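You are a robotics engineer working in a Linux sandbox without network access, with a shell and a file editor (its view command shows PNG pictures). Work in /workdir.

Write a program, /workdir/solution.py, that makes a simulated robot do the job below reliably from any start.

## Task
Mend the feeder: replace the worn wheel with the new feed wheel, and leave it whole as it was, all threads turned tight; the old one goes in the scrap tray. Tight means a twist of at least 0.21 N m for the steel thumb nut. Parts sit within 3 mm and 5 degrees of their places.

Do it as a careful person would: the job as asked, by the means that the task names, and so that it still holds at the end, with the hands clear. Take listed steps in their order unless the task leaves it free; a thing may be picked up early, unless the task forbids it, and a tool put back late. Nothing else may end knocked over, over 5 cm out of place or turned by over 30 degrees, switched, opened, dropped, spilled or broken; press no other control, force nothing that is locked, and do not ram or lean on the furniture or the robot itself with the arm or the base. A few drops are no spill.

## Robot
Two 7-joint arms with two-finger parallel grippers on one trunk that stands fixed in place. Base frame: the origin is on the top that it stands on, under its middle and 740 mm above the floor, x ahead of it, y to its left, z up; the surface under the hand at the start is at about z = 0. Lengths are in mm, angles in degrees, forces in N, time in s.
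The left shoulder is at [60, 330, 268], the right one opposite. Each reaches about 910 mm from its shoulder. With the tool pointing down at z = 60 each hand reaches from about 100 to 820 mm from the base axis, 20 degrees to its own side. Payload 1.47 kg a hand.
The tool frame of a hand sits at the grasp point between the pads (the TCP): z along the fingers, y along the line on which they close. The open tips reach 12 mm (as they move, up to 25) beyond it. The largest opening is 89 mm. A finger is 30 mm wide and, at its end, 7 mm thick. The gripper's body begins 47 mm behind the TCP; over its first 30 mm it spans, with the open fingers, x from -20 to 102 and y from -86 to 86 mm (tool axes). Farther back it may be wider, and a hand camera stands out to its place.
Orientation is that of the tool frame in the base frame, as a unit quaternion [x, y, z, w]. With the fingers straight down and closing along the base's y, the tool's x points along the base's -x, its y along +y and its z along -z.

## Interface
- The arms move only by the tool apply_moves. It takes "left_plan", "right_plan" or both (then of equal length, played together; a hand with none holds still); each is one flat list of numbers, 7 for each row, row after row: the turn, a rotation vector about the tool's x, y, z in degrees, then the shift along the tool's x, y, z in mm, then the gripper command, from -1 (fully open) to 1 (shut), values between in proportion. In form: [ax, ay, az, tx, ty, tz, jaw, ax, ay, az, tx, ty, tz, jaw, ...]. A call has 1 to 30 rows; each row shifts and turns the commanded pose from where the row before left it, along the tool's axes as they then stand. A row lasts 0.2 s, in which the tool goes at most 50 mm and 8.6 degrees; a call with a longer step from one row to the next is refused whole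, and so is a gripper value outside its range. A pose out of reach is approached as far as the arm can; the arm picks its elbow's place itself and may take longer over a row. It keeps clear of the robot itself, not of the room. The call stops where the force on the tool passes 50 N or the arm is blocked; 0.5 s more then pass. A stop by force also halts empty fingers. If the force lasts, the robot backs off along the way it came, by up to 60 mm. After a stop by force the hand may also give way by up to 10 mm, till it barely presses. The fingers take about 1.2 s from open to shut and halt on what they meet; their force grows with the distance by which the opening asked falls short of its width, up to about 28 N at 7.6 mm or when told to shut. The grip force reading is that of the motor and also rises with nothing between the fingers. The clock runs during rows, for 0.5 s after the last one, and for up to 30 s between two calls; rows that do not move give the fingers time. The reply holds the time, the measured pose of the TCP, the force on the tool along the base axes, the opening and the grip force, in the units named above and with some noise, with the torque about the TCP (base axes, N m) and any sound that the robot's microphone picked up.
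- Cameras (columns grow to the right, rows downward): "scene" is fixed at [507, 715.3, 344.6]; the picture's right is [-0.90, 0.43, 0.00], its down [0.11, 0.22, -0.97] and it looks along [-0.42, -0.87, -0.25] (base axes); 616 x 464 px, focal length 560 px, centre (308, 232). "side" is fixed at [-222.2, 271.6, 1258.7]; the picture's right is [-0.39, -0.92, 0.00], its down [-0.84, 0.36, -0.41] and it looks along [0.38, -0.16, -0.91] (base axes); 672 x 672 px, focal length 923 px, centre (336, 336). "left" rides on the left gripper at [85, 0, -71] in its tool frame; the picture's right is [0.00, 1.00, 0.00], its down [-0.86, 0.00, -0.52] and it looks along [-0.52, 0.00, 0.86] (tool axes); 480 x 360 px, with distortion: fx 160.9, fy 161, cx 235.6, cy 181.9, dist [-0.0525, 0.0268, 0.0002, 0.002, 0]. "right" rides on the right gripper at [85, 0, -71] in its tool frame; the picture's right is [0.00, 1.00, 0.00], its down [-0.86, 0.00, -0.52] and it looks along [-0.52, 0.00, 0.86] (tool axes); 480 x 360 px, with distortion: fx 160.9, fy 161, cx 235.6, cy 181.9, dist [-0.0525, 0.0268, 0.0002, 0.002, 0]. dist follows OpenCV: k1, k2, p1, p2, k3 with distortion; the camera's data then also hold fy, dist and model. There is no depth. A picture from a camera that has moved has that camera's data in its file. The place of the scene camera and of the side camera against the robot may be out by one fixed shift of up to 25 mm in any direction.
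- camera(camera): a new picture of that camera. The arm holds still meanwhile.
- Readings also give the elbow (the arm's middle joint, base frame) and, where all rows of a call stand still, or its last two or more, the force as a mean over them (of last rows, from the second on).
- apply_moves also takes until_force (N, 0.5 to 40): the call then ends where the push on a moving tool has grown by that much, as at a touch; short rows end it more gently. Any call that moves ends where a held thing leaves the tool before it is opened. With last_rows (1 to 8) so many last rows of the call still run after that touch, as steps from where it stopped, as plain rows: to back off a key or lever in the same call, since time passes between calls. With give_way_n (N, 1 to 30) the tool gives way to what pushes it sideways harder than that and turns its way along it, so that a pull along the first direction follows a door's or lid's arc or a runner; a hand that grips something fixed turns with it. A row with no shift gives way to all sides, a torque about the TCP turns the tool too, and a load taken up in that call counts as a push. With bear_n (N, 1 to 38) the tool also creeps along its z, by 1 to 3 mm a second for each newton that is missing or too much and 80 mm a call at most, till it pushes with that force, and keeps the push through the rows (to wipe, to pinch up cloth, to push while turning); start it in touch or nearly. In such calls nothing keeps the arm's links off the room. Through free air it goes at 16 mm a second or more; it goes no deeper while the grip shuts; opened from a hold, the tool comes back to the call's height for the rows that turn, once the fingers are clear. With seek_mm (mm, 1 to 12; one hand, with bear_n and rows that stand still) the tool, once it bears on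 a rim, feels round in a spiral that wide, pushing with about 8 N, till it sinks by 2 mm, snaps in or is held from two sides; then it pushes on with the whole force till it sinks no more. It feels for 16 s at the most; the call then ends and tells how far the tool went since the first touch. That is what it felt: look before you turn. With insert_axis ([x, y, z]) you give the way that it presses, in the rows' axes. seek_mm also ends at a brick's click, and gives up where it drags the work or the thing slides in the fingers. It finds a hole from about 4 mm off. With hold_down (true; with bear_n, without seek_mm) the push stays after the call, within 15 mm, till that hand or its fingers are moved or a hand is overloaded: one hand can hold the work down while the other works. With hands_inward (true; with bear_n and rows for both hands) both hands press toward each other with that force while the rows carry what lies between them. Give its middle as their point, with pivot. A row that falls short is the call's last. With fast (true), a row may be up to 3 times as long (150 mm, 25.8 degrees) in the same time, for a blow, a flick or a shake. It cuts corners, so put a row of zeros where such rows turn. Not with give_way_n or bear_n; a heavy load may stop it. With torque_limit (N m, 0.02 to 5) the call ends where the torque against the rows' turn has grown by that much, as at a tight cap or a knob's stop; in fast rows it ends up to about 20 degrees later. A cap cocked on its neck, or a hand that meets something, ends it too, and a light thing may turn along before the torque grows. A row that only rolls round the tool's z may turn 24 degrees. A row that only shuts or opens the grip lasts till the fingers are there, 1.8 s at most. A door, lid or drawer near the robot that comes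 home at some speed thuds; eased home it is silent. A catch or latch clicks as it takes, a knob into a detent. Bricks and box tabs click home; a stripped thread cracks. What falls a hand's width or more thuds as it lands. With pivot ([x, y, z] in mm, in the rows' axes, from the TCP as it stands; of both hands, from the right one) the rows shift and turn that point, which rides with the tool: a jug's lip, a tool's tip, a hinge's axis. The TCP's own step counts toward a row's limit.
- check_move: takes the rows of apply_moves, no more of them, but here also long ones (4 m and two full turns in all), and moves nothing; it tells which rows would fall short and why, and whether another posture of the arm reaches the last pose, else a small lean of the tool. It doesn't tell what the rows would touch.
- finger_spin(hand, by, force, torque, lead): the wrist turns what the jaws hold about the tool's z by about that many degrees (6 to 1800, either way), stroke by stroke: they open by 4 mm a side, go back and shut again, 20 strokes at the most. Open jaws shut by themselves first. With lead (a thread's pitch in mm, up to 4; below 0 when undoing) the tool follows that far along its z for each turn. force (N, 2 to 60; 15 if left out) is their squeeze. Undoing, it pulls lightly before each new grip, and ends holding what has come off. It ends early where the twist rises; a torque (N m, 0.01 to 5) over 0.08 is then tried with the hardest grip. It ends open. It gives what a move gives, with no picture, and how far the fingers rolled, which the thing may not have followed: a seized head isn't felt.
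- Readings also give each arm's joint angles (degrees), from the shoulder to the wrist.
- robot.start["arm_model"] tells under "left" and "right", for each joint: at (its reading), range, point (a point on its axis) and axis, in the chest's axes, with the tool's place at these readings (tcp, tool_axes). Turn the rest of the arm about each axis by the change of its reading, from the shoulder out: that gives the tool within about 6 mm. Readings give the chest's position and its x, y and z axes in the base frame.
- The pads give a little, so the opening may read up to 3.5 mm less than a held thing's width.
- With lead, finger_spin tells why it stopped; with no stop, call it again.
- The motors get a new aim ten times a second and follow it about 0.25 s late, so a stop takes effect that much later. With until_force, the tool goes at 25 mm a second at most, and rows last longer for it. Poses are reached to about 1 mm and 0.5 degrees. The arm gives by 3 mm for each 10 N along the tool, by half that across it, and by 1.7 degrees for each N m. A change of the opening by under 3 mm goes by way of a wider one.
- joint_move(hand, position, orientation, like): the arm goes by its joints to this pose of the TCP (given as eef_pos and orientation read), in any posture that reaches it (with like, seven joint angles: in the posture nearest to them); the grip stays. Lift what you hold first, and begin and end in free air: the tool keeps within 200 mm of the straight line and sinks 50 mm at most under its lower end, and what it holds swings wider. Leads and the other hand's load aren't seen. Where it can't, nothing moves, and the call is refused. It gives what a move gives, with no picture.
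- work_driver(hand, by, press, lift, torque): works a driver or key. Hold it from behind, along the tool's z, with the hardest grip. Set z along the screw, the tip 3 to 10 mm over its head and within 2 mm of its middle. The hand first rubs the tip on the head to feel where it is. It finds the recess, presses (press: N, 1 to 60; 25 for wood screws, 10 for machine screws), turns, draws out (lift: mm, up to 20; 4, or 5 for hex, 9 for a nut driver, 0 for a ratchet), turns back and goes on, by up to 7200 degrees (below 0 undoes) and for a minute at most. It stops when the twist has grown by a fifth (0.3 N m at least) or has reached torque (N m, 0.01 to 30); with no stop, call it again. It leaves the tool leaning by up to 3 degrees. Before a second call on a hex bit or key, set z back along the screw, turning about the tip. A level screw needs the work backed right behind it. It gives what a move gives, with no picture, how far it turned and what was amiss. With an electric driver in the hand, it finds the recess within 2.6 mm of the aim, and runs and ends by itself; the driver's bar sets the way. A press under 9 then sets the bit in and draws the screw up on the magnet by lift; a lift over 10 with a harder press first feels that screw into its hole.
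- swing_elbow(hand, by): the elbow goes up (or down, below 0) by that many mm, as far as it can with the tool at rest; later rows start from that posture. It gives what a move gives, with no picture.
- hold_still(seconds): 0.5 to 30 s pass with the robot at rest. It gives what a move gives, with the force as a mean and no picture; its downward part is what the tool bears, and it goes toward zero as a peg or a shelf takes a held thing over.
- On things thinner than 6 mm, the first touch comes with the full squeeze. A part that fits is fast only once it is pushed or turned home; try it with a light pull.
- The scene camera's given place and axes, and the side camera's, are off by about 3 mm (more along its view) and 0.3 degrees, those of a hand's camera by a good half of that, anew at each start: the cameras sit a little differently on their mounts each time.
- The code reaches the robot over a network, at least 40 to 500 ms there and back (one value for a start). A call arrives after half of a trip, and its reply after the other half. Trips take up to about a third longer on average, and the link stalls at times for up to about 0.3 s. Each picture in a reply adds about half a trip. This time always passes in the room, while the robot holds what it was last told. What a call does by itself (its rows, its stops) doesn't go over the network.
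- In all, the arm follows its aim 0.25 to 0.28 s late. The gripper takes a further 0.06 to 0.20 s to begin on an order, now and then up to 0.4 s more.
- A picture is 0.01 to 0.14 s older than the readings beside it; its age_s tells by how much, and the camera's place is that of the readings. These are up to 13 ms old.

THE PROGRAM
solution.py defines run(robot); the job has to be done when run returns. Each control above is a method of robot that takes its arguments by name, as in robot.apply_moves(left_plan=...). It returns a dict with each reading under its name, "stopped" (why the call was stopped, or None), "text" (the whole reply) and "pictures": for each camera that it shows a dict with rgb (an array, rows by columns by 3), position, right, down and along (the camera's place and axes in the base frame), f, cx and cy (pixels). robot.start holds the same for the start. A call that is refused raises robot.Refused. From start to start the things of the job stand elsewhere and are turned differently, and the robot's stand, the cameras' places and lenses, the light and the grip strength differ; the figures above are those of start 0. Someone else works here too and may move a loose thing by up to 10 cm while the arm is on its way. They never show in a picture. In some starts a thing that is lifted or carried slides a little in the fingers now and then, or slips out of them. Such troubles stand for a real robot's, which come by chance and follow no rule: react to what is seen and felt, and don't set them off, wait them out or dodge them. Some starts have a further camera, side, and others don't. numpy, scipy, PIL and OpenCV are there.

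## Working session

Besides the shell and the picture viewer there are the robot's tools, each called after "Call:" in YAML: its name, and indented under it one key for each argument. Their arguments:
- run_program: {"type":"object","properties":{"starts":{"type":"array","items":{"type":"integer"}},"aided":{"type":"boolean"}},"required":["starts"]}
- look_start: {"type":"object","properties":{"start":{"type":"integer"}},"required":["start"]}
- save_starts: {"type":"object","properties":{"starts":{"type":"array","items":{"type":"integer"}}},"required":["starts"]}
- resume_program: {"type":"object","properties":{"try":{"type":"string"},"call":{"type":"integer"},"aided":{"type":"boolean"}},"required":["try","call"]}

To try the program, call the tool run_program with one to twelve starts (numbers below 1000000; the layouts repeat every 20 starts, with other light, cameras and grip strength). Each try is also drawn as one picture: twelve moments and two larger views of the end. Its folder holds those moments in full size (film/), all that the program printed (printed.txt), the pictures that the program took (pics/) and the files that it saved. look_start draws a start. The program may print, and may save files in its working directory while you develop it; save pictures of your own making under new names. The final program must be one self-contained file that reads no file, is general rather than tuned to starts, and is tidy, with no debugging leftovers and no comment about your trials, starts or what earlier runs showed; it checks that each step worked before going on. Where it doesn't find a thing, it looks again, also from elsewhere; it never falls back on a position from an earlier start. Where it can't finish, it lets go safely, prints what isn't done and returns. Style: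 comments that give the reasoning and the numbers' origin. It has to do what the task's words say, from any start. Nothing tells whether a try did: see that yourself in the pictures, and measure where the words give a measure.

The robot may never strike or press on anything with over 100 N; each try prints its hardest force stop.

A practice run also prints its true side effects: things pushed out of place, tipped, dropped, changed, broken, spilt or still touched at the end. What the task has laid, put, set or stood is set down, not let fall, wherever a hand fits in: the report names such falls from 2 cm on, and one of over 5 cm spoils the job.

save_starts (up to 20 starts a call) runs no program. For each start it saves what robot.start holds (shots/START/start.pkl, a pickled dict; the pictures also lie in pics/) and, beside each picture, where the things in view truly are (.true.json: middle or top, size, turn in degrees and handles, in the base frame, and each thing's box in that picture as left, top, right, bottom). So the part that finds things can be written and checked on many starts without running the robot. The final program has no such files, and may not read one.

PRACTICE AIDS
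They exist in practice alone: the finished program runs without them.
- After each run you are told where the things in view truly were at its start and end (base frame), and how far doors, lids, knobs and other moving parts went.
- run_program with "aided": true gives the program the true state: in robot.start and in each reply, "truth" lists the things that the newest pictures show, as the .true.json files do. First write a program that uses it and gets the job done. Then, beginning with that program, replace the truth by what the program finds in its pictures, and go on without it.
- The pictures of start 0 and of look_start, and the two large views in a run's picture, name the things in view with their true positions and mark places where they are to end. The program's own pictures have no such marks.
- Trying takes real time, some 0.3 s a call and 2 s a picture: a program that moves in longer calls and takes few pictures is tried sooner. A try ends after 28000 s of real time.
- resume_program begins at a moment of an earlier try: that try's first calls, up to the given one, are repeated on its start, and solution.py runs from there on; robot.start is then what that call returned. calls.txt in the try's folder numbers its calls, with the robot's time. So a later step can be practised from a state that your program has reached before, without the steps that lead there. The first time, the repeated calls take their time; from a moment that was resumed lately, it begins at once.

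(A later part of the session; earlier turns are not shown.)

```bash
cd /workdir; cat src/c_arm.py; cat src/z_dbg.py src/z_drop.py
```

```text
# ---------------------------------------------------------------------------------------- moving

TRAVEL_Z = 170.      # a carried part then passes over the cover's handle by 25 mm
LOW_Z = 137.         # and here over the studs by 12 mm
OVERVIEW_Z = LEAFLET_TOP + 55
WRIST_SWING = 120.   # the wrist's free roll either way from "camera away from the shoulder"
LEANS = (-30., 58.)  # beyond these the camera or the wrist comes too near the table
CAMERA_SWING = 130.  # how far the camera stands out from the tool's axis
FINGER_GAP = 3.5     # between the fingertips and what the gripped part stands on


def fingertip(opening):
    """How far the tips reach beyond the TCP; the fingers swing on links, so it varies."""
    return np.interp(opening, (0, 22, 40, 52, 60, 70, 89), (24.3, 25.4, 24.3, 22.7, 21.2, 18.8, 12.4))


def hand_points(opening):
    """Points on the skin of the hand, in the tool's frame: fingers, links, camera and wrist."""
    tip = fingertip(opening)
    corners = np.array([(0, tip), (8, tip), (12, 0), (22, -22), (42, -47), (42, -77)])
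    finger = np.vstack([np.linspace(a, b, 6, endpoint=False) for a, b in zip(corners, corners[1:])])
    points = [(x, side * (opening / 2 + out), z) for side in (-1, 1) for x in range(-15, 16, 5) for out, z in finger]
    body = at_height(grid(np.arange(-20, 103, 6.1), np.arange(-24, 25, 6)), -44).reshape(-1, 3)
    return np.vstack([points, body, *(at_height(ring(r, 72), z) for r, z in ((50, -77), (55, -160), (130, -246)))])


def over(hand, z):
    """The pose at height z on the hand's way down to a pose, or up from it. The way is upright,
    except that fingers which point back toward the arm's column come in along themselves."""
    way = hand.axes[:, 2] if hand.lean < -5 else np.array([0, 0, 1])
    return hand.moved(way * (z - hand.z) / way[2])


class Arm:
    def __init__(self, robot, side):
        self.robot, self.side = robot, side
        self.shoulder = np.array([60., 330. if side == 'left' else -330.])
        self.reading = robot.start
        self.jaw = -1.
        self.load_width = None   # while something is being carried

    def read(self, name):
        return np.array(self.reading[f'{self.side}_{name}'], float)

    @property
    def pose(self):
        return Pose(self.read('eef_pos'), axes=Rotation.from_quat(self.read('orientation')).as_matrix())

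    @property
    def width(self):
        return self.read('gripper_width')

    def outward(self, place):
        """The yaw at which the wrist is in the middle of its range."""
        return bearing(place[:2] - self.shoulder)

    def twist(self, hand):
        return wrap(hand.yaw - self.outward(hand.place))

    def rows(self, poses):
        steps = [start.inverse() @ end for start, end in zip(poses, poses[1:])]
        return [[*Rotation.from_matrix(step.axes).as_rotvec(degrees=True), *step.place, self.jaw] for step in steps]

    def way(self, goal, via, step, turn=8.):
        """Poses from the measured one by way of some places to a goal. The wrist's twist changes
        evenly on the way, so it never passes the end of its range."""
        start = self.pose
        chain = np.vstack([start.place, *via, goal.place])
        run = np.r_[0, np.cumsum(np.linalg.norm(np.diff(chain, axis=0), axis=1) + 1e-6)]
        attitudes = [(self.twist(hand), hand.lean, bearing(-hand.axes[2, :0:-1])) for hand in (start, goal)]
        count = max(1, int(np.ceil(run[-1] / step)))
        while True:
            places = np.c_[tuple(np.interp(np.linspace(0, run[-1], count + 1), run, axis) for axis in chain.T)]
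            poses = [hand_pose(place, self.outward(place) + twist, lean, bank)
                     for place, (twist, lean, bank) in zip(places, np.linspace(*attitudes, count + 1))]
            if np.linalg.norm(np.array(self.rows(poses))[:, :3], axis=1).max() <= turn:
                return poses
            count += 1

    def straight(self, place, step):
        """Rows that shift the tool to a place without turning it."""
        way = self.pose.inverse()(place)
        count = max(1, int(np.ceil(np.linalg.norm(way) / step)))
        return [[0, 0, 0, *(way / count), self.jaw]] * count

    def roll(self, angle, step=24., sink=0.):
        """Rows that turn the tool about its own axis, clockwise from above, and sink as they go."""
        count = max(1, int(np.ceil(abs(angle) / step)))
        return [[0, 0, angle / count, 0, 0, sink / count, self.jaw]] * count

    def plan(self, rows):
        return {f'{self.side}_plan': [float(v) for row in rows for v in row]}

    def play(self, rows, **guard):
        """Run rows; returns why they were stopped, or None."""
        for first in range(0, len(rows), 30):
            self.reading = self.robot.apply_moves(**self.plan(rows[first:first + 30]), **guard)
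            stopped = self.reading['stopped']
            # The width of a nut varies by 2 mm as the pads settle between its knurls.
            if self.load_width and (self.width < self.load_width - 4 or 'left the tool' in str(stopped)):
                raise Mishap('the part slipped in the fingers')
            if stopped:
                break
        return stopped

    def check_arrival(self, place, stopped=None):
        # A move that falls short is not reported as stopped, so the place is checked too.
        if stopped or np.linalg.norm(self.pose.place - place) > 10:
            raise Mishap(f'the {self.side} arm did not get to {np.round(place)}: {stopped or "it fell short"}')

    def move(self, goal, via=()):
        """Go through free air."""
        self.check_arrival(goal.place, self.play(self.rows(self.way(goal, via, 25. if self.load_width else 40.))))

    def settle(self, goal):
        """Go to a pose, and work off what friction in the joints leaves beyond their 0.7 mm of play."""
        for _ in range(4):
            now = self.pose
            if apart(goal.place, now.place) < .7 and abs(goal.z - now.z) < 1 and abs(wrap(goal.yaw - now.yaw)) < 1:
                break
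            self.move(goal)

    def feel(self, z, force, step=2.):
        """Go up or down to z, or till the hand meets something; returns whether it did.

        The arm stops a quarter second late, which at 10 mm/s adds some 8 N. Friction in the joints
        may feel like a touch, so a touch counts only when a second try gets no farther.
        """
        for _ in range(8):
            before, goal = self.pose.z, over(self.pose, z).place
            if not self.play(self.straight(goal, step), until_force=force):
                self.check_arrival(goal)
                return False
            if abs(self.pose.z - before) < 1.:
                break
            step = min(step, 1.) if abs(self.pose.z - z) < 25 else step
        return True

    def seek(self, width):
        """Let the arm feel round in a spiral till the held part sinks onto its pin."""
        self.play([[0] * 6 + [self.jaw]] * 3, bear_n=6, seek_mm=width)

    def set_opening(self, opening):
        """The fingers go to this opening during the next move."""
        self.jaw = 1 - 2 * opening / 89

    def jaws(self, opening):
        """Move the fingers alone, and wait for them; 0 is the hardest grip."""
        self.load_width = None
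        self.set_opening(opening)
        self.play([[0] * 6 + [self.jaw]])

    def clear_of_robot(self, xy):
        """The nearest place at which hand and load stay clear of the arm's column and of the mast."""
        for post in (self.shoulder, np.zeros(2)):
            xy = post + (xy[:2] - post) * max(1., 185 / apart(xy, post))
        return xy

    def route(self, goal, z=TRAVEL_Z):
        """The places by which the hand goes up, and across to a pose at height z or above."""
        start = self.pose
        line = np.linspace(start.place[:2], goal.place[:2], 9)
        detour = map(self.clear_of_robot, line[1:-1]) if apart(line[0], line[-1]) > 90 else ()
        return at_height([line[0], *detour, line[-1]], max(z, start.z, goal.z))

    def rise(self, z=TRAVEL_Z):
        if self.pose.z < z - 3:
            self.move(over(self.pose, z))

    def travel(self, goal, z=TRAVEL_Z):
        """Go to a pose at height z or above, and turn the hand on the way across."""
        self.rise(z)
        route = self.route(goal, z)
        self.move(goal.putting((0, 0, 0), route[-1]), route)
        if route[-1, 2] > goal.z + 5:
            self.move(goal)

    def reaches(self, goal):
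        """Whether the arm can travel to over a pose and come down to it."""
        above = over(goal, TRAVEL_Z)
        rows = self.rows(self.way(above, self.route(above), 60., 20.) + [goal])
        return len(rows) <= 30 and 'fall short' not in self.robot.check_move(**self.plan(rows))['text']

    def unfold(self, goal, posture):
        """Go by the joints to a pose high up, in the posture nearest to these joint angles."""
        # A joint move swings the camera round and may sink by 50 mm, so the hand first goes up
        # and is drawn in, away from the wall.
        away = self.pose.place[:2] - self.shoulder
        for xy in self.pose.place[:2], self.shoulder + away * np.clip(np.hypot(*away), 230, 320) / np.hypot(*away):
            self.play(self.straight([*xy, max(goal.z, self.pose.z)], 40))
        self.reading = self.robot.joint_move(hand=self.side, position=goal.place.tolist(), like=list(posture),
                                             orientation=Rotation.from_matrix(goal.axes).as_quat().tolist())
        self.check_arrival(goal.place)


# ------------------------------------------------------------------------------------- the table

class Table:
    """A map of where the mat has been seen, from which follows how high things stand."""
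    CELL, CORNER = 2.5, np.array([-250., -550.])

    def __init__(self):
        self.cells = self.CORNER + self.CELL * grid(np.arange(380), np.arange(530))
        self.bare = np.zeros(self.cells.shape[:2], bool)

    def index(self, points):
        cell = np.round((points[..., :2] - self.CORNER) / self.CELL).astype(int)
        return tuple(np.moveaxis(np.clip(cell, 0, np.array(self.bare.shape) - 1), -1, 0))

    def note(self, view):
        sharp = apart(self.cells, view.place) < 2 * view.place[2]
        self.bare |= sharp & coloured(view.colours(at_height(self.cells, 0)), 'mat')

    def swollen(self, heights, margin):
        size = 2 * round(margin / self.CELL) + 1
        return cv2.dilate(heights, cv2.getStructuringElement(cv2.MORPH_ELLIPSE, (size, size)))

    def known(self, pieces):
        """The height of the highest of some pieces in each cell."""
        heights = np.zeros(self.bare.shape, np.float32)
        for piece in sorted(pieces, key=lambda points: points[:, 2].max()):
            hull = cv2.convexHull(np.stack(self.index(piece)[::-1], -1).astype(np.int32))
            cv2.fillConvexPoly(heights, hull, float(piece[:, 2].max()))
        return heights

    def clear(self, points, heights):
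        return np.all(points[:, 2] > heights[self.index(points)] + 1)

    def unknown(self, pieces):
        """Where neither the mat nor one of the pieces was seen stands something else, such as the
        leaflet. That rises by 1.4 mm for each mm; to be safe, 2 are reckoned with."""
        explained = self.bare | (self.swollen(self.known(pieces), 12) > 0)
        return np.float32(np.clip(2 * (self.CELL * distance_transform_edt(~explained) - 3), 0, LEAFLET_TOP))




# ---- development wrapper
import pickle as _pk, sys as _sys, builtins as _bi, traceback as _tb
_LOG = open('log.txt', 'w')
_N = [0, 0., 0]
def _log(*a): _LOG.write(' '.join(map(str, a)) + '\n'); _LOG.flush()
def print(*a):
    _log('##', *a)
    if not str(a[0]).isupper(): _bi.print(f'[{_N[1]:.0f} #{_N[0]}]', *a)
def _where():
    f = _sys._getframe(2); n = []
    while f:
        if f.f_code.co_name not in ('play', '<lambda>', 'attempt', 'run', '_run', '<module>', '<genexpr>', 'call', '<listcomp>', 'bring') and f.f_globals is globals(): n.append(f.f_code.co_name)
        f = f.f_back
    return '>'.join(n[::-1])
class _Spy:
    def __init__(s, r): s.r = r; s.start = r.start; s.Refused = r.Refused; s.last = r.start
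    def __getattr__(s, name):
        def call(**kw):
            _N[0] += 1
            try: r = getattr(s.r, name)(**kw)
            except s.r.Refused as e:
                _log(_N[0], _where(), name, 'REFUSED', e); raise
            if name == 'camera':
                _N[2] += 1
                r2 = dict(r); l = s.last
                r2['pose'] = (np.array(l['left_eef_pos']), Rotation.from_quat(l['left_orientation']).as_matrix(), l['left_gripper_width']); r2['mount'] = _JOB[0].mount; r2['where'] = _where()
                _p = lambda q: q and (q.place, q.axes); r2['feeder'] = _p(_JOB[0].feeder); r2['tray'] = _p(_JOB[0].tray); r2['parts'] = [(p.state, _p(p.pose)) for p in _JOB[0].parts]
                _pk.dump(r2, open('p%03d.pkl' % _N[2], 'wb'))
                _log(_N[0], _where(), 'PIC', _N[2], [(t['name'][-6:], *map(int, t['centre']), int(t['yaw']), t['tilt']) for t in r.get('truth', []) if 'centre' in t and t['name'] not in ('leaflet', 'pinch roller')])
            elif name == 'check_move':
                if 'fall short' in r['text']: _log(_N[0], _where(), 'CHK', r['text'][26:110].replace('\n', ' '))
            else:
                s.last = r; _N[1] = r['time_s']; h = 'right' if 'right_plan' in kw or kw.get('hand') == 'right' else 'left'
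                R = Rotation.from_quat(r[h + '_orientation']).as_matrix()
                extra = {k: r[k] for k in r if not k.startswith(('left_', 'right_', 'chest', 'left j', 'right j')) and k not in ('stopped', 'text', 'time_s', 'pictures', 'truth', 'arm_model', 'stops so far')}
                _log(_N[0], f"[{r['time_s']:.1f}]", _where(), r[h + '_eef_pos'], 'h%.1f' % (bearing(R[:2, 1]) + 90), 'tl', (R[:2, 2] * 57.3).round(1), 'F', r[h + '_wrist_force'], 'Tz', r[h + '_wrist_torque'][2], 'w', r[h + '_gripper_width'], 'g', r[h + '_grasp_force'], ('STOP ' + r['stopped'][11:130]) if r['stopped'] else '', extra or '')
            return r
        return call
_JOB = []
_init = Job.__init__
def _init2(self, robot): _init(self, robot); _JOB.append(self)
Job.__init__ = _init2
_run = run
def run(robot):
    np.set_printoptions(precision=2, suppress=True, linewidth=250)
    try: _run(_Spy(robot))
    except Exception:
        _log(_tb.format_exc()); raise
    finally:
        j = _JOB[0]; _pk.dump(dict(bare=j.table.bare, mount=j.mount), open('end.pkl', 'wb'))


# ---- slips on purpose
import random as _r
_rng = _r.Random()
_CHANCE = .5
_S = dict(z=None, wait=None, left={})
_carry, _play = Job.carry, Arm.play
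def _carry2(job, part):
    _carry(job, part)
    key = part.name, job.worn.placed and job.worn.pose.z > 20
    _S['z'] = None
    if part.state == 'held' and key not in _S['left']:
        _S['left'][key] = 1
        if _rng.random() < _CHANCE: _S.update(z=job.arm.pose.z + _rng.uniform(25, 40), wait=_rng.choice([0, 1, 2, 3, 4, 6, 8, 11, 14]), part=part)
Job.carry = _carry2
def _play2(arm, rows, **guard):
    if _S['z'] is not None and arm.load_width:
        pose = arm.pose
        for k, row in enumerate(rows[:26]):
            pose = pose @ Pose(row[3:6], axes=Rotation.from_rotvec(row[:3], degrees=True).as_matrix())
            if pose.z > _S['z']: _S['z'] = -100
            if _S['z'] == -100:
                _S['wait'] -= 1
                if _S['wait'] < 0:
                    _S['z'] = None
                    rows = [list(r) for r in rows[:k + 6]]
                    rows += [[0] * 6 + [1.] for _ in range(k + 9 - len(rows))]
                    for r in rows[k:k + 3]: r[6] = 1 - 2 * (arm.load_width + 8) / 89
                    print('DROP', _S['part'].name, _JOB[0].feeder.inverse()(pose.place))
                    _play(arm, rows)
                    raise Mishap('the part slipped in the fingers')
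    return _play(arm, rows, **guard)
Arm.play = _play2
```

```bash
cd /workdir; sed -n 1,380p src/d_job.py
```

```text
# --------------------------------------------------------------------------------------- the job

def upright_lean(part, hold):
    """The lean of the hand at which a part held like this stands most nearly upright."""
    axis = hold.axes[:, 2]
    middle = np.mean(LEANS)
    # The collar and the wheels are the same either way up.
    period = 360 if part.is_nut or part.is_cover else 180
    return np.clip(middle + wrap(np.degrees(np.arctan2(axis[0], -axis[2])) - middle, period), *LEANS)


def off_upright(part, pose):
    return pose.tilt if part.is_nut or part.is_cover else min(pose.tilt, 180 - pose.tilt)


def setting_down(part, hold, place, yaw):
    """The hand's pose when the held part, or else a fingertip, has come down on a place."""
    hand = hand_pose((0, 0, 0), yaw, upright_lean(part, hold))
    tips = hand([(x, 0, fingertip(part.width)) for x in (-15, 15)])
    lowest = min(part.lowest(hand @ hold), tips[:, 2].min() - 2)
    return hand.moved(place - at_height(hand(hold(part.middle)), lowest))


def grip_on(part, pose, yaw, lean=0., gap=FINGER_GAP):
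    """The hand's pose with a part between its pads and the fingertips a gap above what it is on.
    For the cover, the hand's attitude is given in the cover's frame and the pads take the handle."""
    contact, floor = (part.solid[1].mean(0), part.top) if part.is_cover else (pose(part.middle), part.lowest(pose))
    # When the hand leans, a corner of the 30 mm wide pads is their lowest point. The contact comes
    # as near to the pads' middle line as it can while 4 mm from their end, or equally far from both.
    rise, sin, cos = contact[2] - floor - gap, max(abs(np.sin(np.radians(lean))), 1e-3), np.cos(np.radians(lean))
    across = min(15, max((rise - 4 * cos) / sin, rise / (sin + cos)))
    on_pad = (np.sign(lean) * (across - 15), 0, fingertip(part.width) - (rise - across * sin) / cos)
    hand = hand_pose(contact, yaw, lean).putting(on_pad, contact)
    return pose @ hand if part.is_cover else hand


def fits_feeder(part, hold):
    """Whether a part that is held like this can go on the feeder. Round the shaft the fingers have
    room only along the wire, so the hex has to lie square in the hand."""
    pose = hand_pose((0, 0, 0), -90 * part.is_cover) @ hold
    return off_upright(part, pose) < 3.5 and abs(wrap(pose.yaw, part.period)) < 12


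class Job:
    def __init__(self, robot):
        self.robot = robot
        self.arm = Arm(robot, 'left')
        self.table = Table()
        self.mount = np.zeros(6)
        self.feeder = self.tray = None
        self.parts = feeder_parts()
        *self.nuts, self.cover, self.collar, self.worn, self.wheel = self.parts

    def seat(self, part):
        return self.feeder @ Pose(part.seat)

    def pieces(self, but=None):
        """All that is known to stand on the table, perhaps leaving out one part."""
        solids = [(self.feeder, FEEDER), (self.tray, TRAY)]
        solids += [(p.pose, p.solid) for p in self.parts if p is not but and p.placed]
        return ROBOT + [pose(piece) for pose, solid in solids for piece in solid]

    # ---- looking

    def look(self):
        view = View(self.robot.camera(camera='left')['pictures']['left'], self.mount)
        self.table.note(view)
        return view

    def lookout(self, xy, z, twist):
        """A pose to look from, moved as far as needed to keep off the robot and the wall."""
        xy = self.arm.clear_of_robot(np.array([min(xy[0], WALL_X - CAMERA_SWING - 10), xy[1]], float))
        return hand_pose([*xy, z], self.arm.outward(xy) + twist)

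    def look_from(self, xy, z, twist):
        self.arm.travel(self.lookout(xy, z, twist))
        return self.look()

    def views_round(self, place, z):
        """Slanting pictures of a place from all sides; from high up where the leaflet may be near."""
        arm, table, points = self.arm, self.table, hand_points(89)
        arm.rise()
        for twist in -110, -40, 40, 110:
            xy = hand_pose(place, arm.outward(place) + twist)((40, 0, 0))
            hand, heights = self.lookout(xy, z, twist), table.swollen(table.unknown(self.pieces()), 20)
            if not all(table.clear(pose(points), heights) for pose in arm.way(hand, arm.route(hand), 40.)):
                hand = self.lookout(xy, OVERVIEW_Z, twist)
            if arm.reaches(hand):
                arm.travel(hand)
                yield self.look()

    def overviews(self):
        """Pictures from high up, from one place after another, that together show the whole table."""
        for x, y, twist in ((290, 100, 45), (230, 200, -52), (300, -120, 20), (260, 420, -20),
                            (380, 100, -90), (200, 30, 100)):
            yield self.look_from((x, y), OVERVIEW_Z, twist)

    def see(self, part, view, reach):
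        """Note where a part stands on the mat, if this picture shows it within reach of where it was."""
        near = view.place if part.pose is None else part.pose.place
        if part.is_cover:
            pose = spot_cover(view, part, 0, near)
        else:
            # The two nuts look alike, so one that stands where the other was left is the other.
            twins = [p.pose.place for p in self.nuts if p is not part and part.is_nut and p.state == 'loose']
            pose = next((pose for pose in spot_round(view, part, 0, near, reach)
                         if all(apart(pose.place, twin) > 10 for twin in twins)), None)
        if pose is not None:
            yaw = 0 if part.pose is None else part.pose.yaw
            part.state, part.pose = 'loose', Pose(pose.place, yaw + wrap(pose.yaw - yaw, part.period))
        return pose is not None

    def see_tray(self, view):
        """Note where the tray stands; returns whether this picture shows all of it."""
        pose, whole = spot_tray(view) or (None, False)
        if whole or self.tray is None:
            self.tray = pose
        return whole

    def find_tray(self):
        if not any(self.see_tray(self.look_from(self.tray.place, OVERVIEW_Z, twist)) for twist in (60, -60)) \
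                and not any(map(self.see_tray, self.overviews())):
            raise Mishap('the scrap tray is nowhere to be seen')

    def survey(self):
        """Find the feeder, the new wheel and the tray, and how the camera sits on the hand."""
        views, pose = [], None
        self.arm.set_opening(89)
        for view in self.overviews():
            views.append(view)
            self.see(self.wheel, view, 450)
            self.see_tray(view)
            pose = pose or spot_cover(view, self.cover, self.cover.seat[2], view.place)
            if len(views) > 1 and pose and self.wheel.pose and self.tray:
                break
        else:
            raise Mishap('the feeder, the new wheel or the tray is nowhere to be seen')
        # The camera's place is given only to 2 mm, and the fits have half a millimetre of play.
        # Its error turns with the hand while the cover stays, so views from all round part the two.
        self.arm.set_opening(50)
        for twist in (-110, 0, 110):
            hand = hand_pose((0, 0, 0), self.arm.outward(pose.place) + twist)
            self.arm.travel(hand.putting((50, 0, 0), at_height(pose.place, TRAVEL_Z)))
            views.append(self.look())
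        pose, found, mount = fit_edges(views[:2] + views[-3:], self.cover, pose, (5, 5, 0, 0, 0, 2), True)
        if found < .4:
            raise Mishap('the views of the cover do not agree')
        self.feeder, self.mount = Pose(at_height(pose.place, 0), pose.yaw), mount
        for part in self.parts:
            if part.state == 'mounted':
                part.pose = self.seat(part)

    def scenery(self, part):
        """The pieces that might be taken for a part, and those that hide them, lowest first."""
        others = [other for other in self.parts if other.placed and (other.radius == part.radius or part.is_nut)]
        pieces = [(self.feeder(ROLLER_COLLAR), True)]
        pieces += [(other.pose(piece), piece is not self.cover.solid[0]) for other in others for piece in other.solid]
        if part.is_nut:
            # In the shade anything looks black, except for the cover's plate and the deck.
            pieces += [(piece, True) for piece in (*MAST, *map(self.feeder, FEEDER))] + [(self.feeder(DECK_TOP), False)]
        return sorted(pieces, key=lambda piece: piece[0][:, 2].max())

    def likeliest_pose(self, part, views, ruled_out):
        """The score and pose with which a fallen part fits some pictures best."""
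        table, pieces = self.table, self.pieces()
        search = Search(part, views, self.scenery(part) + [(pose(part.points), True) for pose in ruled_out])
        # It rests on the mat or on something known, which leaves out the leaflet's drawings.
        heights, size = table.known(pieces), min(part.radius, 30)
        low, high = -table.swollen(-heights, size), table.swollen(heights, size)
        cells = np.flatnonzero((table.unknown(pieces) < 2 * size) & (low < 120))[::3]
        zs = np.linspace(low.flat[cells] + 5, np.minimum(high.flat[cells], 120) + size, 8).ravel()
        places = at_height(np.tile(table.cells.reshape(-1, 2)[cells], (8, 1)), zs)
        score, pose = search.anyhow(np.resize(places, (len(places) // 1000 + 1, 1000, 3)))
        # Seen from above, a slight tilt hardly shows. So unless a pose that leans on something fits
        # clearly better, the part is taken to rest on a level floor.
        middle = pose(part.middle)
        levels = np.unique(heights[apart(table.cells, middle) < part.radius + 3])
        floors = [z for z in levels if abs(part.lowest(pose) - z) < 10 or len(levels) == 1]
        fits = [search.resting(middle, floor, pitch) for floor, pitch in product(floors, part.rests)]
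        print('SEARCH', round(score, 2), round(pose.tilt), [(round(s, 2), round(p.tilt), round(part.lowest(p))) for s, p in fits])
        return max(fits + [(score - .08, pose)] * (len(levels) > 1), key=lambda fit: fit[0])

    def locate(self, part):
        """Look for a part that may have fallen anywhere and in any attitude: round where it was
        last, then from high up, and each time closely at what looks most like it."""
        self.arm.set_opening(89)
        place, overviews, finds, searched = part.pose.place, [], [], []
        for _ in range(6):
            views = list(self.views_round(place, TRAVEL_Z + 70 * part.is_cover))
            if len(views) > 1:
                score, pose = self.likeliest_pose(part, views, [find[1] for find in finds])
                print('LOCATE', part.name, pose(part.middle), round(pose.tilt), round(bearing(pose.axes[:, 2])), round(score, 2))
                if apart(pose.place, place) < 70:
                    finds.append((score, pose, views))
                    # Other things score up to 0.3, and the part not much more if it is half hidden.
                    if score > .45:
                        break
                elif score > .3:
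                    place = pose.place
                    continue
            overviews = overviews or list(self.overviews())
            searched.append(Pose(place))
            place = self.likeliest_pose(part, overviews, searched + [find[1] for find in finds])[1].place
        score, pose, views = max(finds, key=lambda find: find[0], default=(0, None, None))
        if score < .3:
            raise Mishap(f'the {part.name} is nowhere to be seen')
        self.take_stock(part, pose, views)

    def take_stock(self, part, pose, views):
        """Tell from a part's pose what state it is in."""
        middle, seat = pose(part.middle), self.seat(part)
        part.state, part.pose = 'astray', pose
        if min(pose.tilt, 180 - pose.tilt) > (6 if part.is_cover else 15):
            return
        upright = Pose((0, 0, 0), pose.yaw).putting(part.middle, middle)
        if apart(middle, seat.place) < 4 and (not part.is_cover or abs(wrap(pose.yaw - seat.yaw, 180)) < 4):
            part.state, part.pose = 'mounted', seat.moved((0, 0, max(0, upright.z - seat.z)))
            # Too many turns only bring on the pull that tells when the nut is off.
            part.turns = min((upright.z - seat.z) / THREAD_PITCH + 1.5, THREAD_TURNS)
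        elif abs(upright.z) < 1:
            any(self.see(part, view, 60) for view in views)

    # ---- finding room for the hand

    def choose(self, options, part, opening):
        """Of some poses of the hand, each with a cost, the best that has room and that the arm
        reaches, or None."""
        table, hand, ranked = self.table, hand_points(opening), []
        self.arm.rise(LOW_Z)
        heights = np.maximum(table.known(self.pieces(part)), table.unknown(self.pieces()))
        margins = {0: 20, 2.5: 5, 5: 3, 12: 1.5, 22: 0}   # each with what it costs to have no more
        maps = [table.swollen(heights, margin) for margin in margins]
        for cost, pose in options:
            twist = abs(self.arm.twist(pose))
            if twist < WRIST_SWING + 10:
                points = np.vstack([over(pose, pose.z + up)(hand) for up in (0, 20, 50)[:3 if pose.lean < -5 else 1]])
                prices = [price for top, price in zip(maps, margins.values()) if table.clear(points, top)]
                ranked += [(cost + twist / 60 + min(prices), pose)] if prices else []
        return next((pose for _, pose in sorted(ranked, key=lambda option: option[0])[:150]
                     if self.arm.reaches(pose)), None)

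    def yaws_round(self, pose, first):
        """Yaws all round for a grip. Close by its column the arm reaches only straight outward."""
        return *(first + np.arange(0, 360, 15)), self.arm.outward(pose.place)

    def neat_grips(self, part):
        """The ways to take a loose part, with a cost for each that leaves more to do."""
        yaws = (-90, 90) if part.is_cover else self.yaws_round(part.pose, part.pose.yaw)
        for yaw, lean in product(yaws, (0, -15, -30, 30)):
            hand = grip_on(part, part.pose, yaw, lean)
            yield abs(lean) / 5 + 8 * (not fits_feeder(part, hand.inverse() @ part.pose)), hand

    def any_grips(self, part):
        """The ways to take a part that lies anyhow, down to those with a mere corner of the pads."""
        pose = part.pose
        # The pads meet a tilted part squarely only when they close at right angles to its tilt.
        yaws = (-90, 90) if part.is_cover else self.yaws_round(pose, bearing(pose.axes[:, 2]))
        height = part.solid[1][:, 2].max() if part.is_cover else np.ptp(pose(part.points)[:, 2])
        for yaw, lean, gap, aside in product(yaws, (0, -15, -30, 15, 30, 45, LEANS[1]),
                                             np.linspace(2.5, height / 2 + .5, 3), (0, -9, 9)):
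            if aside and abs(lean) > 15:
                continue
            hand = grip_on(part, pose, yaw, lean, gap) @ Pose((aside, 0, 0))
            hold = hand.inverse() @ pose
            after = setting_down(part, hold, np.zeros(3), 0) @ hold
            askance = 20 * abs(hold.axes[1, 2])
            righting = off_upright(part, after) / 6 + part.lowest(after) / 4
            # A little chance keeps a grip that has failed from being tried again and again.
            yield abs(lean) / 30 + 8 * gap / height + abs(aside) / 3 + askance + righting + np.random.rand(), hand

    def parking_places(self, part):
        """Places on the bare mat with room for a part and the fingers round it, nearest first."""
        table, cells, pieces = self.table, self.table.cells, self.pieces()
        room = table.CELL * distance_transform_edt((table.known(pieces) == 0) & (table.unknown(pieces) < 5))
        reach = apart(cells, self.arm.shoulder)
        # Within 210 mm of its column the arm can't point straight down at the table, and beyond
        # the feeder's motor stands the leaflet.
        good = (room > part.radius + (10 if part.is_cover else 32)) & (reach > 210) & (reach < 560) \
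            & (apart(cells, (0, 0)) > 200) & (cells[..., 0] > 60) & (cells[..., 0] < self.feeder.place[0] + 130)
        # The hand has yet to get at the tray and at the new wheel.
        good &= apart(cells, self.tray.place) > 110 + part.radius
        if self.wheel.state == 'loose':
            good &= apart(cells, self.wheel.pose.place) > 75 + part.radius
        places = at_height(cells[::6, ::6][good[::6, ::6]], 0)
        return places[np.argsort(apart(places, self.seat(part).place))][:30]

    # ---- picking up and setting down

    def reach_round(self, part, grip):
        """From above, bring the open fingers down round a part."""
        clear = over(grip, grip.z + part.pose(part.points)[:, 2].max() - part.lowest(part.pose) + 5)
        self.arm.settle(clear)
        if not self.arm.feel(grip.z, 7, 3):
            self.arm.settle(grip)
        elif part.state == 'mounted' or self.arm.pose.z > grip.z + 8:
            part.state = 'lost'
            raise Mishap(f'the fingers met something beside the {part.name}')
        else:
            part.state = 'astray'   # it does not lie as it seemed to, but it is between the pads
            self.arm.move(over(self.arm.pose, self.arm.pose.z + 2))

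    def squarely_held(self, part):
        # The pads give by up to 3.5 mm, and they sink between a nut's knurls.
        return -4.5 < self.arm.width - part.width < 3

    def close_on(self, part):
        """Shut the fingers on a part, and note how it lies in them."""
        arm = self.arm
        arm.jaws(0)
        if not (arm.width > 8 if part.state == 'astray' else self.squarely_held(part)):
            part.state = 'lost'
            raise Mishap(f'the fingers did not close on the {part.name}')
        part.hold = arm.pose.inverse() @ part.pose
        # Along the line on which they close, the fingers draw what they grip to their middle.
        part.hold.place[1] -= part.hold(part.solid[-1].mean(0))[1]

    def carry(self, part):
        part.state = 'askew' if part.state == 'astray' else 'held'
        self.arm.load_width = self.arm.width

    def take(self, part, grip, free_z):
        """Grip a part, and lift it gently till its lowest point is at a height where it is free."""
        arm = self.arm
        self.reach_round(part, grip)
        self.close_on(part)
        self.carry(part)
        if arm.feel(grip.z + max(free_z - part.lowest(part.pose), 12), 12, 4):
            arm.feel(grip.z, 4)
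            arm.jaws(part.opening)
            part.state = 'lost'
            raise Mishap(f'the {part.name} sticks')

    def still_there(self, part, planned):
        """Look whether a loose part stands where it did; if not, its state tells what to do next."""
        if self.see(part, self.look(), 160):
            return apart(part.pose.place, planned.place) < 9
        part.state = 'lost'
        self.locate(part)
        if part.state == 'loose' and apart(part.pose.place, planned.place) < 5:
            part.state = 'astray'   # it can't be made out from over its grip, so it is taken unseen
        return False

    def pick_up(self, part):
        """Take a part that stands on the mat. Someone may move it, so it is looked at twice on the
        way, and the hand stays empty if the grip has to be chosen anew."""
        arm, planned = self.arm, part.pose
        grip = self.choose(self.neat_grips(part), part, part.opening)
        if grip is None:
            return self.rescue(part)
        arm.set_opening(part.opening)
        arm.travel(over(grip, TRAVEL_Z))
        if self.still_there(part, planned) and abs(wrap(part.pose.yaw - planned.yaw)) < 6:
            yaw = part.pose.yaw   # from lower down a wheel's bore may be hidden
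            arm.move(over(grip, grip.z + 50))
            if self.still_there(part, planned):
                part.pose = Pose(part.pose.place, yaw)
                self.take(part, part.pose @ planned.inverse() @ grip, 0)

    def rescue(self, part):
        """Take a part that has gone astray, and lift it over all that it may lie on or against."""
        part.state, options = 'astray', list(self.any_grips(part))
        for opening in part.opening, part.width + 5:
            grip = self.choose(options, part, opening)
            if grip is not None:
                self.arm.set_opening(opening)
                self.arm.travel(over(grip, TRAVEL_Z))
                return self.take(part, grip, 120)
        part.state = 'lost'
        raise Mishap(f'the fingers have no room at the {part.name}')

    def carry_to(self, part, goal):
        """Bring the held part over a pose of the hand. A round part that slips bounces and rolls
        the farther the higher it was, so it goes low where nothing tall is on the way."""
        arm, table = self.arm, self.table
        tall = table.swollen(table.known(self.pieces()), part.radius + 25) > STUD_TOP
        low = part.state == 'held' and not part.is_cover and not tall[table.index(arm.route(goal))].any()
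        z = LOW_Z if low else TRAVEL_Z
        arm.travel(over(goal, z), z)

    def carry_over(self, options, part):
```

```bash
cd /workdir; sed -n 380,720p src/d_job.py
```

```text
    def carry_over(self, options, part):
        """Bring the held part over the best of some places; returns the hand's pose down there."""
        goal = self.choose(options, part, part.opening)
        if goal is None:
            raise Mishap(f'the hand has no room to set the {part.name} down')
        self.carry_to(part, goal)
        return goal

    def set_down(self, part, goal):
        """From above, lower the held part till it bears, and let go."""
        arm, doubt = self.arm, 10 if part.state == 'held' else 22
        # Something may have been put there meanwhile, so the last 32 mm, more than the tray's
        # height, are felt for.
        arm.move(over(goal, goal.z + 32))
        if not arm.feel(goal.z - doubt, 3.5, 2.5) or arm.pose.z > goal.z + doubt:
            self.table.bare &= apart(self.table.cells, goal(part.hold.place)) > part.radius
            raise Mishap(f'the {part.name} did not come to bear where it should')
        part.pose = arm.pose @ part.hold
        arm.jaws(part.opening)
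        part.state = 'loose' if part.state == 'held' else 'lost'
        arm.rise()

    def park(self, part):
        """Set the held part down on a free piece of the mat, as upright as the hand can lean it."""
        options = []
        for (rank, place), twist in product(enumerate(self.parking_places(part)), range(-90, 91, 45)):
            hand = setting_down(part, part.hold, place, self.arm.outward(place) + twist)
            # The cover goes on only when held one way round, so the wrist has to allow that grip.
            next_twist = wrap((hand @ part.hold).yaw - 90 - self.arm.outward(place))
            options.append((rank / 6 + 10 * (part.is_cover and abs(next_twist) > 100), hand))
        self.set_down(part, self.carry_over(options, part))
        if part.state == 'loose' and not self.see(part, self.look(), 60):
            part.state = 'lost'

    def bring(self, part, wanted):
        """Take a part from state to state till it is as wanted."""
        next_step = {'mounted': self.unscrew if part.is_nut else self.lift_off, 'loose': self.pick_up,
                     'astray': self.rescue, 'held': self.park, 'askew': self.park, 'lost': self.locate}
        for _ in range(20):
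            if wanted():
                return
            next_step[part.state](part)
        raise Mishap(f'the {part.name} cannot be got to lie as it has to')

    # ---- taking the feeder apart

    def working_grip(self, part, pose):
        """The grip on the feeder: across the cover's handle, or along the wire at the shaft."""
        yaws = (-90,) if part.is_cover else (self.feeder.yaw, self.feeder.yaw + 180)
        return min((grip_on(part, pose, yaw) for yaw in yaws), key=lambda hand: abs(self.arm.twist(hand)))

    def lift_off(self, part):
        grip = self.working_grip(part, part.pose)
        self.arm.set_opening(part.opening)
        self.arm.travel(over(grip, TRAVEL_Z))
        self.take(part, grip, STUD_TOP + 3)

    def grip_nut(self, nut, twist):
        """Take a new grip on a nut on its stud, with the wrist at this twist."""
        arm = self.arm
        grip = grip_on(nut, nut.pose, arm.outward(nut.pose.place) + twist)
        if np.linalg.norm(arm.pose.place - grip.place) < 8:
            arm.jaws(nut.width + 8)
            arm.play(arm.roll(arm.twist(arm.pose) - twist))
            arm.settle(grip)
        else:
            arm.set_opening(nut.opening)
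            arm.travel(over(grip, TRAVEL_Z))
            self.reach_round(nut, grip)
        self.close_on(nut)

    def count_turns(self, nut, turns):
        nut.turns = np.clip(turns, 0, THREAD_TURNS + .5)
        nut.pose = self.seat(nut).moved((0, 0, THREAD_PITCH * nut.turns))

    def stroke(self, nut, direction):
        """Turn a nut by one swing of the wrist, down for direction 1 and up for -1. The fingers
        stay shut. Returns whether it went stiff."""
        arm, swing = self.arm, 2 * WRIST_SWING * direction
        self.grip_nut(nut, swing / 2)
        # A free nut takes next to no twist, and the reading's noise is 0.03 N m.
        stiff = arm.play(arm.roll(swing, sink=THREAD_PITCH * swing / 360), torque_limit=.15)
        self.count_turns(nut, nut.turns + (arm.twist(arm.pose) - swing / 2) / 360)
        return bool(stiff)

    def unscrew(self, nut):
        arm = self.arm
        for _ in range(24):
            if self.stroke(nut, -1):
                # The pads slide over its knurls till they meet one squarely, which breaks it loose.
                arm.play(arm.roll(arm.twist(arm.pose) - WRIST_SWING, 12))
            # Near the thread's end a light pull after each stroke tells when it is off.
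            if nut.turns > THREAD_TURNS - 1.6 and not arm.feel(arm.pose.z + 6, 3.5, 1) and self.squarely_held(nut):
                return self.carry(nut)
        raise Mishap(f'the {nut.name} does not come off')

    def take_off(self, part):
        self.bring(part, lambda: part.state == 'loose')

    def in_tray(self, pose):
        return np.all(np.abs(self.tray.inverse()(pose.place)) < (*np.array(TRAY_SIZE) / 2 - 10, TRAY_RIM + 10))

    def lay_in_tray(self, part):
        """Set the held part down in the tray, which may have been moved since it was last seen."""
        for _ in range(5):
            planned = self.tray
            shifts, yaws = ((0, 0), (0, 20), (0, -20), (12, 0), (-12, 0)), planned.yaw + np.arange(0, 360, 30)
            options = [(np.hypot(*shift) / 12, setting_down(part, part.hold, planned((*shift, TRAY_FLOOR)), yaw))
                       for shift, yaw in product(shifts, yaws)]
            goal = self.carry_over(options, part)
            self.arm.rise()
            if not self.see_tray(self.look()):
                self.find_tray()
            if apart(self.tray.place, planned.place) < 8 and abs(wrap(self.tray.yaw - planned.yaw, 180)) < 8:
                self.carry_to(part, goal)
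                return self.set_down(part, goal)
        raise Mishap('the tray is not where it was seen')

    def scrap(self, part):
        try:
            self.bring(part, lambda: part.state == 'held' or part.state == 'loose' and self.in_tray(part.pose))
        except Mishap:
            # Having fallen into a corner of the tray, it leaves no room for the fingers and may stay.
            if not self.in_hand() and self.in_tray(part.pose):
                return
            raise
        if self.in_hand():
            self.lay_in_tray(part)
        view = self.look()
        if not self.see_tray(view):
            self.find_tray()
        if not any(map(self.in_tray, spot_round(view, part, TRAY_FLOOR, part.pose.place, 60))):
            part.state = 'lost'
            self.locate(part)
            if not self.in_tray(part.pose):
                raise Mishap('the worn wheel does not lie in the tray')

    # ---- putting it together

    def fetch(self, part):
        """Get a part into the hand, held as it has to go on the feeder."""
        self.bring(part, lambda: part.state == 'held' and fits_feeder(part, part.hold))

    def measure_in_hand(self, part):
        """See how the wheel or the cover lies in the fingers, since it may have slid on the way."""
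        view = self.look()
        pose, found, _ = fit_edges([view], part, self.arm.pose @ part.hold, (3, 3, 3, 4, 4, 3 * part.is_cover))
        hold = self.arm.pose.inverse() @ (by_its_bore(view, part, pose) if part.is_wheel else pose)
        if found < .45 or not fits_feeder(part, hold):
            raise Mishap(f'the {part.name} has shifted in the fingers')
        part.hold = hold

    def lower_to_pin(self, part, yaw, pin_top):
        """From above, bring the held part over its seat, with its underside 3 mm over the pin."""
        goal = hand_pose((0, 0, 0), yaw).putting(part.hold.place, at_height(self.seat(part).place, pin_top + 3))
        self.arm.settle(over(goal, goal.z + 10))
        if not self.arm.feel(goal.z, 4):
            self.arm.settle(goal)

    def sits(self, part):
        """Whether a part is seen on its seat rather than above it, from one side or another."""
        arm, seat = self.arm, self.seat(part)
        # A round part on its pin can be off only in height.
        doubt = (2, 2, 3, 2, 2, 2) if part.is_cover else (.3, .3, 5, 0, 0, 0)
        for twist in arm.twist(arm.pose), -60, 60:
            arm.travel(hand_pose(at_height(arm.pose.place, TRAVEL_Z), arm.outward(seat.place) + twist))
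            view = self.look()
            pose, found, _ = max((fit_edges([view], part, seat.moved((0, 0, up)), doubt) for up in (0, 9, 18)),
                                 key=lambda fit: fit[1])
            print('CHECK', part.name, pose.place - seat.place, round(pose.tilt, 1), round(found, 2))
            # A miss leaves the cover at least 3 mm high, the wheel 17 and the collar 21.
            if found > .15 and pose.z - seat.z < (1.8 if part.is_cover else 3 if part.is_nut else 10):
                return True
        return False

    def put_on(self, part):
        arm, seat = self.arm, self.seat(part)
        self.fetch(part)
        grip = self.working_grip(part, seat)
        self.carry_to(part, grip)
        yaw = grip.yaw
        if part is not self.collar:
            self.measure_in_hand(part)
            yaw += wrap(seat.yaw - (grip @ part.hold).yaw, part.period)
        self.lower_to_pin(part, yaw, STUD_TOP if part.is_cover else SHAFT_TOP)
        home = seat.z + part.hold.z
        # A miss leaves the wheel on the hex, the collar on the shaft, and the cover on a stud or,
        # only 3 mm high, on a shaft. In the last case the studs already guide it.
        for _ in range(4):
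            arm.feel(home - 6, 4)
            high = arm.pose.z - home
            if high < (1.8 if part.is_cover else 8):
                break
            arm.seek(4 if high > 6 else 1.5)
        if arm.pose.z - home > 8:
            raise Mishap(f'the {part.name} does not go on')
        arm.jaws(part.opening)
        part.state, part.pose = 'mounted', seat
        if not self.sits(part):
            part.state = 'lost'
            raise Mishap(f'the {part.name} does not sit')

    def start_thread(self, nut):
        """Set a nut on its stud and turn it till the thread has caught."""
        arm, stud = self.arm, self.seat(nut).place
        self.fetch(nut)
        yaw = arm.outward(stud) + WRIST_SWING
        self.carry_to(nut, hand_pose(stud, yaw))
        for _ in range(3):
            self.lower_to_pin(nut, yaw, STUD_TOP)
            # The nut goes over the stud's tip by only a millimetre; lower down it is beside the stud.
            if not arm.feel(STUD_TOP - 5 + nut.hold.z, 3.5, 1):
                break
            arm.seek(4)
            arm.play(arm.roll(2 * WRIST_SWING), bear_n=3)
            if arm.feel(arm.pose.z + 5, 3.5, 1):
                nut.state, arm.load_width = 'mounted', None
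                return self.count_turns(nut, THREAD_TURNS - 2 * WRIST_SWING / 360)
            arm.move(over(arm.pose, arm.pose.z + 10))
            arm.play(arm.roll(-2 * WRIST_SWING))
        raise Mishap(f'the {nut.name} does not catch on its thread')

    def screw_on(self, nut):
        if nut.state != 'mounted':
            self.start_thread(nut)
        for _ in range(16):
            # It may drag for a moment on the way; it is down only when the turns are made as well.
            if self.stroke(nut, 1) and nut.turns < 1.5:
                break
        print('TURNS', nut.turns)
        self.count_turns(nut, 0)
        self.arm.jaws(nut.opening)
        if not self.sits(nut):
            nut.state = 'lost'
            raise Mishap(f'the {nut.name} does not run down to the cover')

    def tighten(self, nut):
        """Roll the shut fingers on in small steps till the nut has borne enough.

        Friction alone gives about 0.1 N m; the twist peaks for some 20 degrees in every 45, where
        the pads climb a knurl. Readings are noisy, so four in a row are averaged.
        """
        arm, twists = self.arm, []
        if nut.state != 'mounted':
            self.screw_on(nut)
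        self.grip_nut(nut, WRIST_SWING / 2)
        for step in range(45):
            arm.play(arm.roll(3.5))
            twists.append(arm.read('wrist_torque')[2])
            borne = np.convolve(twists, np.ones(4) / 4).max()
            if step >= 26 and borne > TIGHT + .04:
                break
        print('TWISTS', np.round(twists, 2), borne)
        arm.jaws(nut.opening)
        arm.rise()
        if borne < TIGHT + .02:
            raise Mishap(f'the {nut.name} bore only {borne:.2f} N m')

    # ---- the whole

    def unfold(self):
        # With the elbow up and the wrist unwound, the left arm reaches the whole table.
        self.arm.unfold(hand_pose((290, 100, 350), 0), (45, -30, 0, 130, 0, 80, 45))

    def make_ready(self):
        # The tray may stand right beside the right arm's column. With that arm's elbow swung out
        # and its shoulder turned to the back, the left hand can still come down there.
        Arm(self.robot, 'right').unfold(hand_pose((350, -480, 350), -70), (60, -63, -45, 120, -42, 108, 89))
        self.unfold()

    def in_hand(self):
        return next((part for part in self.parts if part.state in ('held', 'askew')), None)

    def recover(self):
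        """After a mishap, learn whether the hand still holds its part, and get back into free air."""
        arm, part = self.arm, self.in_hand()
        first_mishap = part and part.state == 'held'
        if part:
            arm.jaws(0)
            if arm.width > 5:
                part.state, arm.load_width = 'askew', arm.width
            else:
                part.state, part.pose = 'lost', arm.pose @ part.hold
        elif arm.jaw > .99:
            arm.jaws(min(arm.width + 12, 89))
        if arm.pose.z < TRAVEL_Z - 5 and arm.feel(TRAVEL_Z, 12, 5) and arm.load_width:
            arm.jaws(part.opening)   # the part is caught on its pin
            part.state, part.pose = 'lost', arm.pose @ part.hold
        # A move may have fallen short because of the posture that the arm had worked itself into.
        # Unfolding takes the hand high up, so with a part in it that is left for a second mishap.
        if not (first_mishap and self.in_hand()):
            with suppress(self.robot.Refused):
                self.unfold()

    def let_go(self):
        """Set down what is held, on a free place or else right below the hand."""
        arm, part = self.arm, self.in_hand()
        if part and not self.attempt(partial(self.park, part), 2) and self.in_hand():
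            arm.load_width = None
            arm.feel(20, 4, 5)
            arm.jaws(part.opening)
            part.state = 'lost'
        arm.rise()

    def steps(self):
        yield 'get the arms ready', self.make_ready
        yield 'find the feeder, the new wheel and the tray', self.survey
        for verb, step, parts in (('take off', self.take_off, (*self.nuts, self.cover, self.collar)),
                                  ('scrap', self.scrap, (self.worn,)),
                                  ('put on', self.put_on, (self.wheel, self.collar, self.cover)),
                                  ('screw on', self.screw_on, self.nuts),
                                  ('tighten', self.tighten, self.nuts)):
            for part in parts:
                yield f'{verb} the {part.name}', partial(step, part)

    def attempt(self, step, tries):
        for again in range(tries):
            try:
                if again:
                    self.recover()
                step()
                return True
            except (Mishap, self.robot.Refused) as trouble:
                print(f'Trouble: {trouble}.')
        return False


def run(robot):
    job = Job(robot)
    steps = list(job.steps())
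    for number, (_, step) in enumerate(steps):
        if not job.attempt(step, 6):
            job.attempt(job.recover, 1)
            job.attempt(job.let_go, 2)
            print('Not done: ' + '; '.join(name for name, _ in steps[number:]) + '.')
            return
    print('The feeder is mended.')
```

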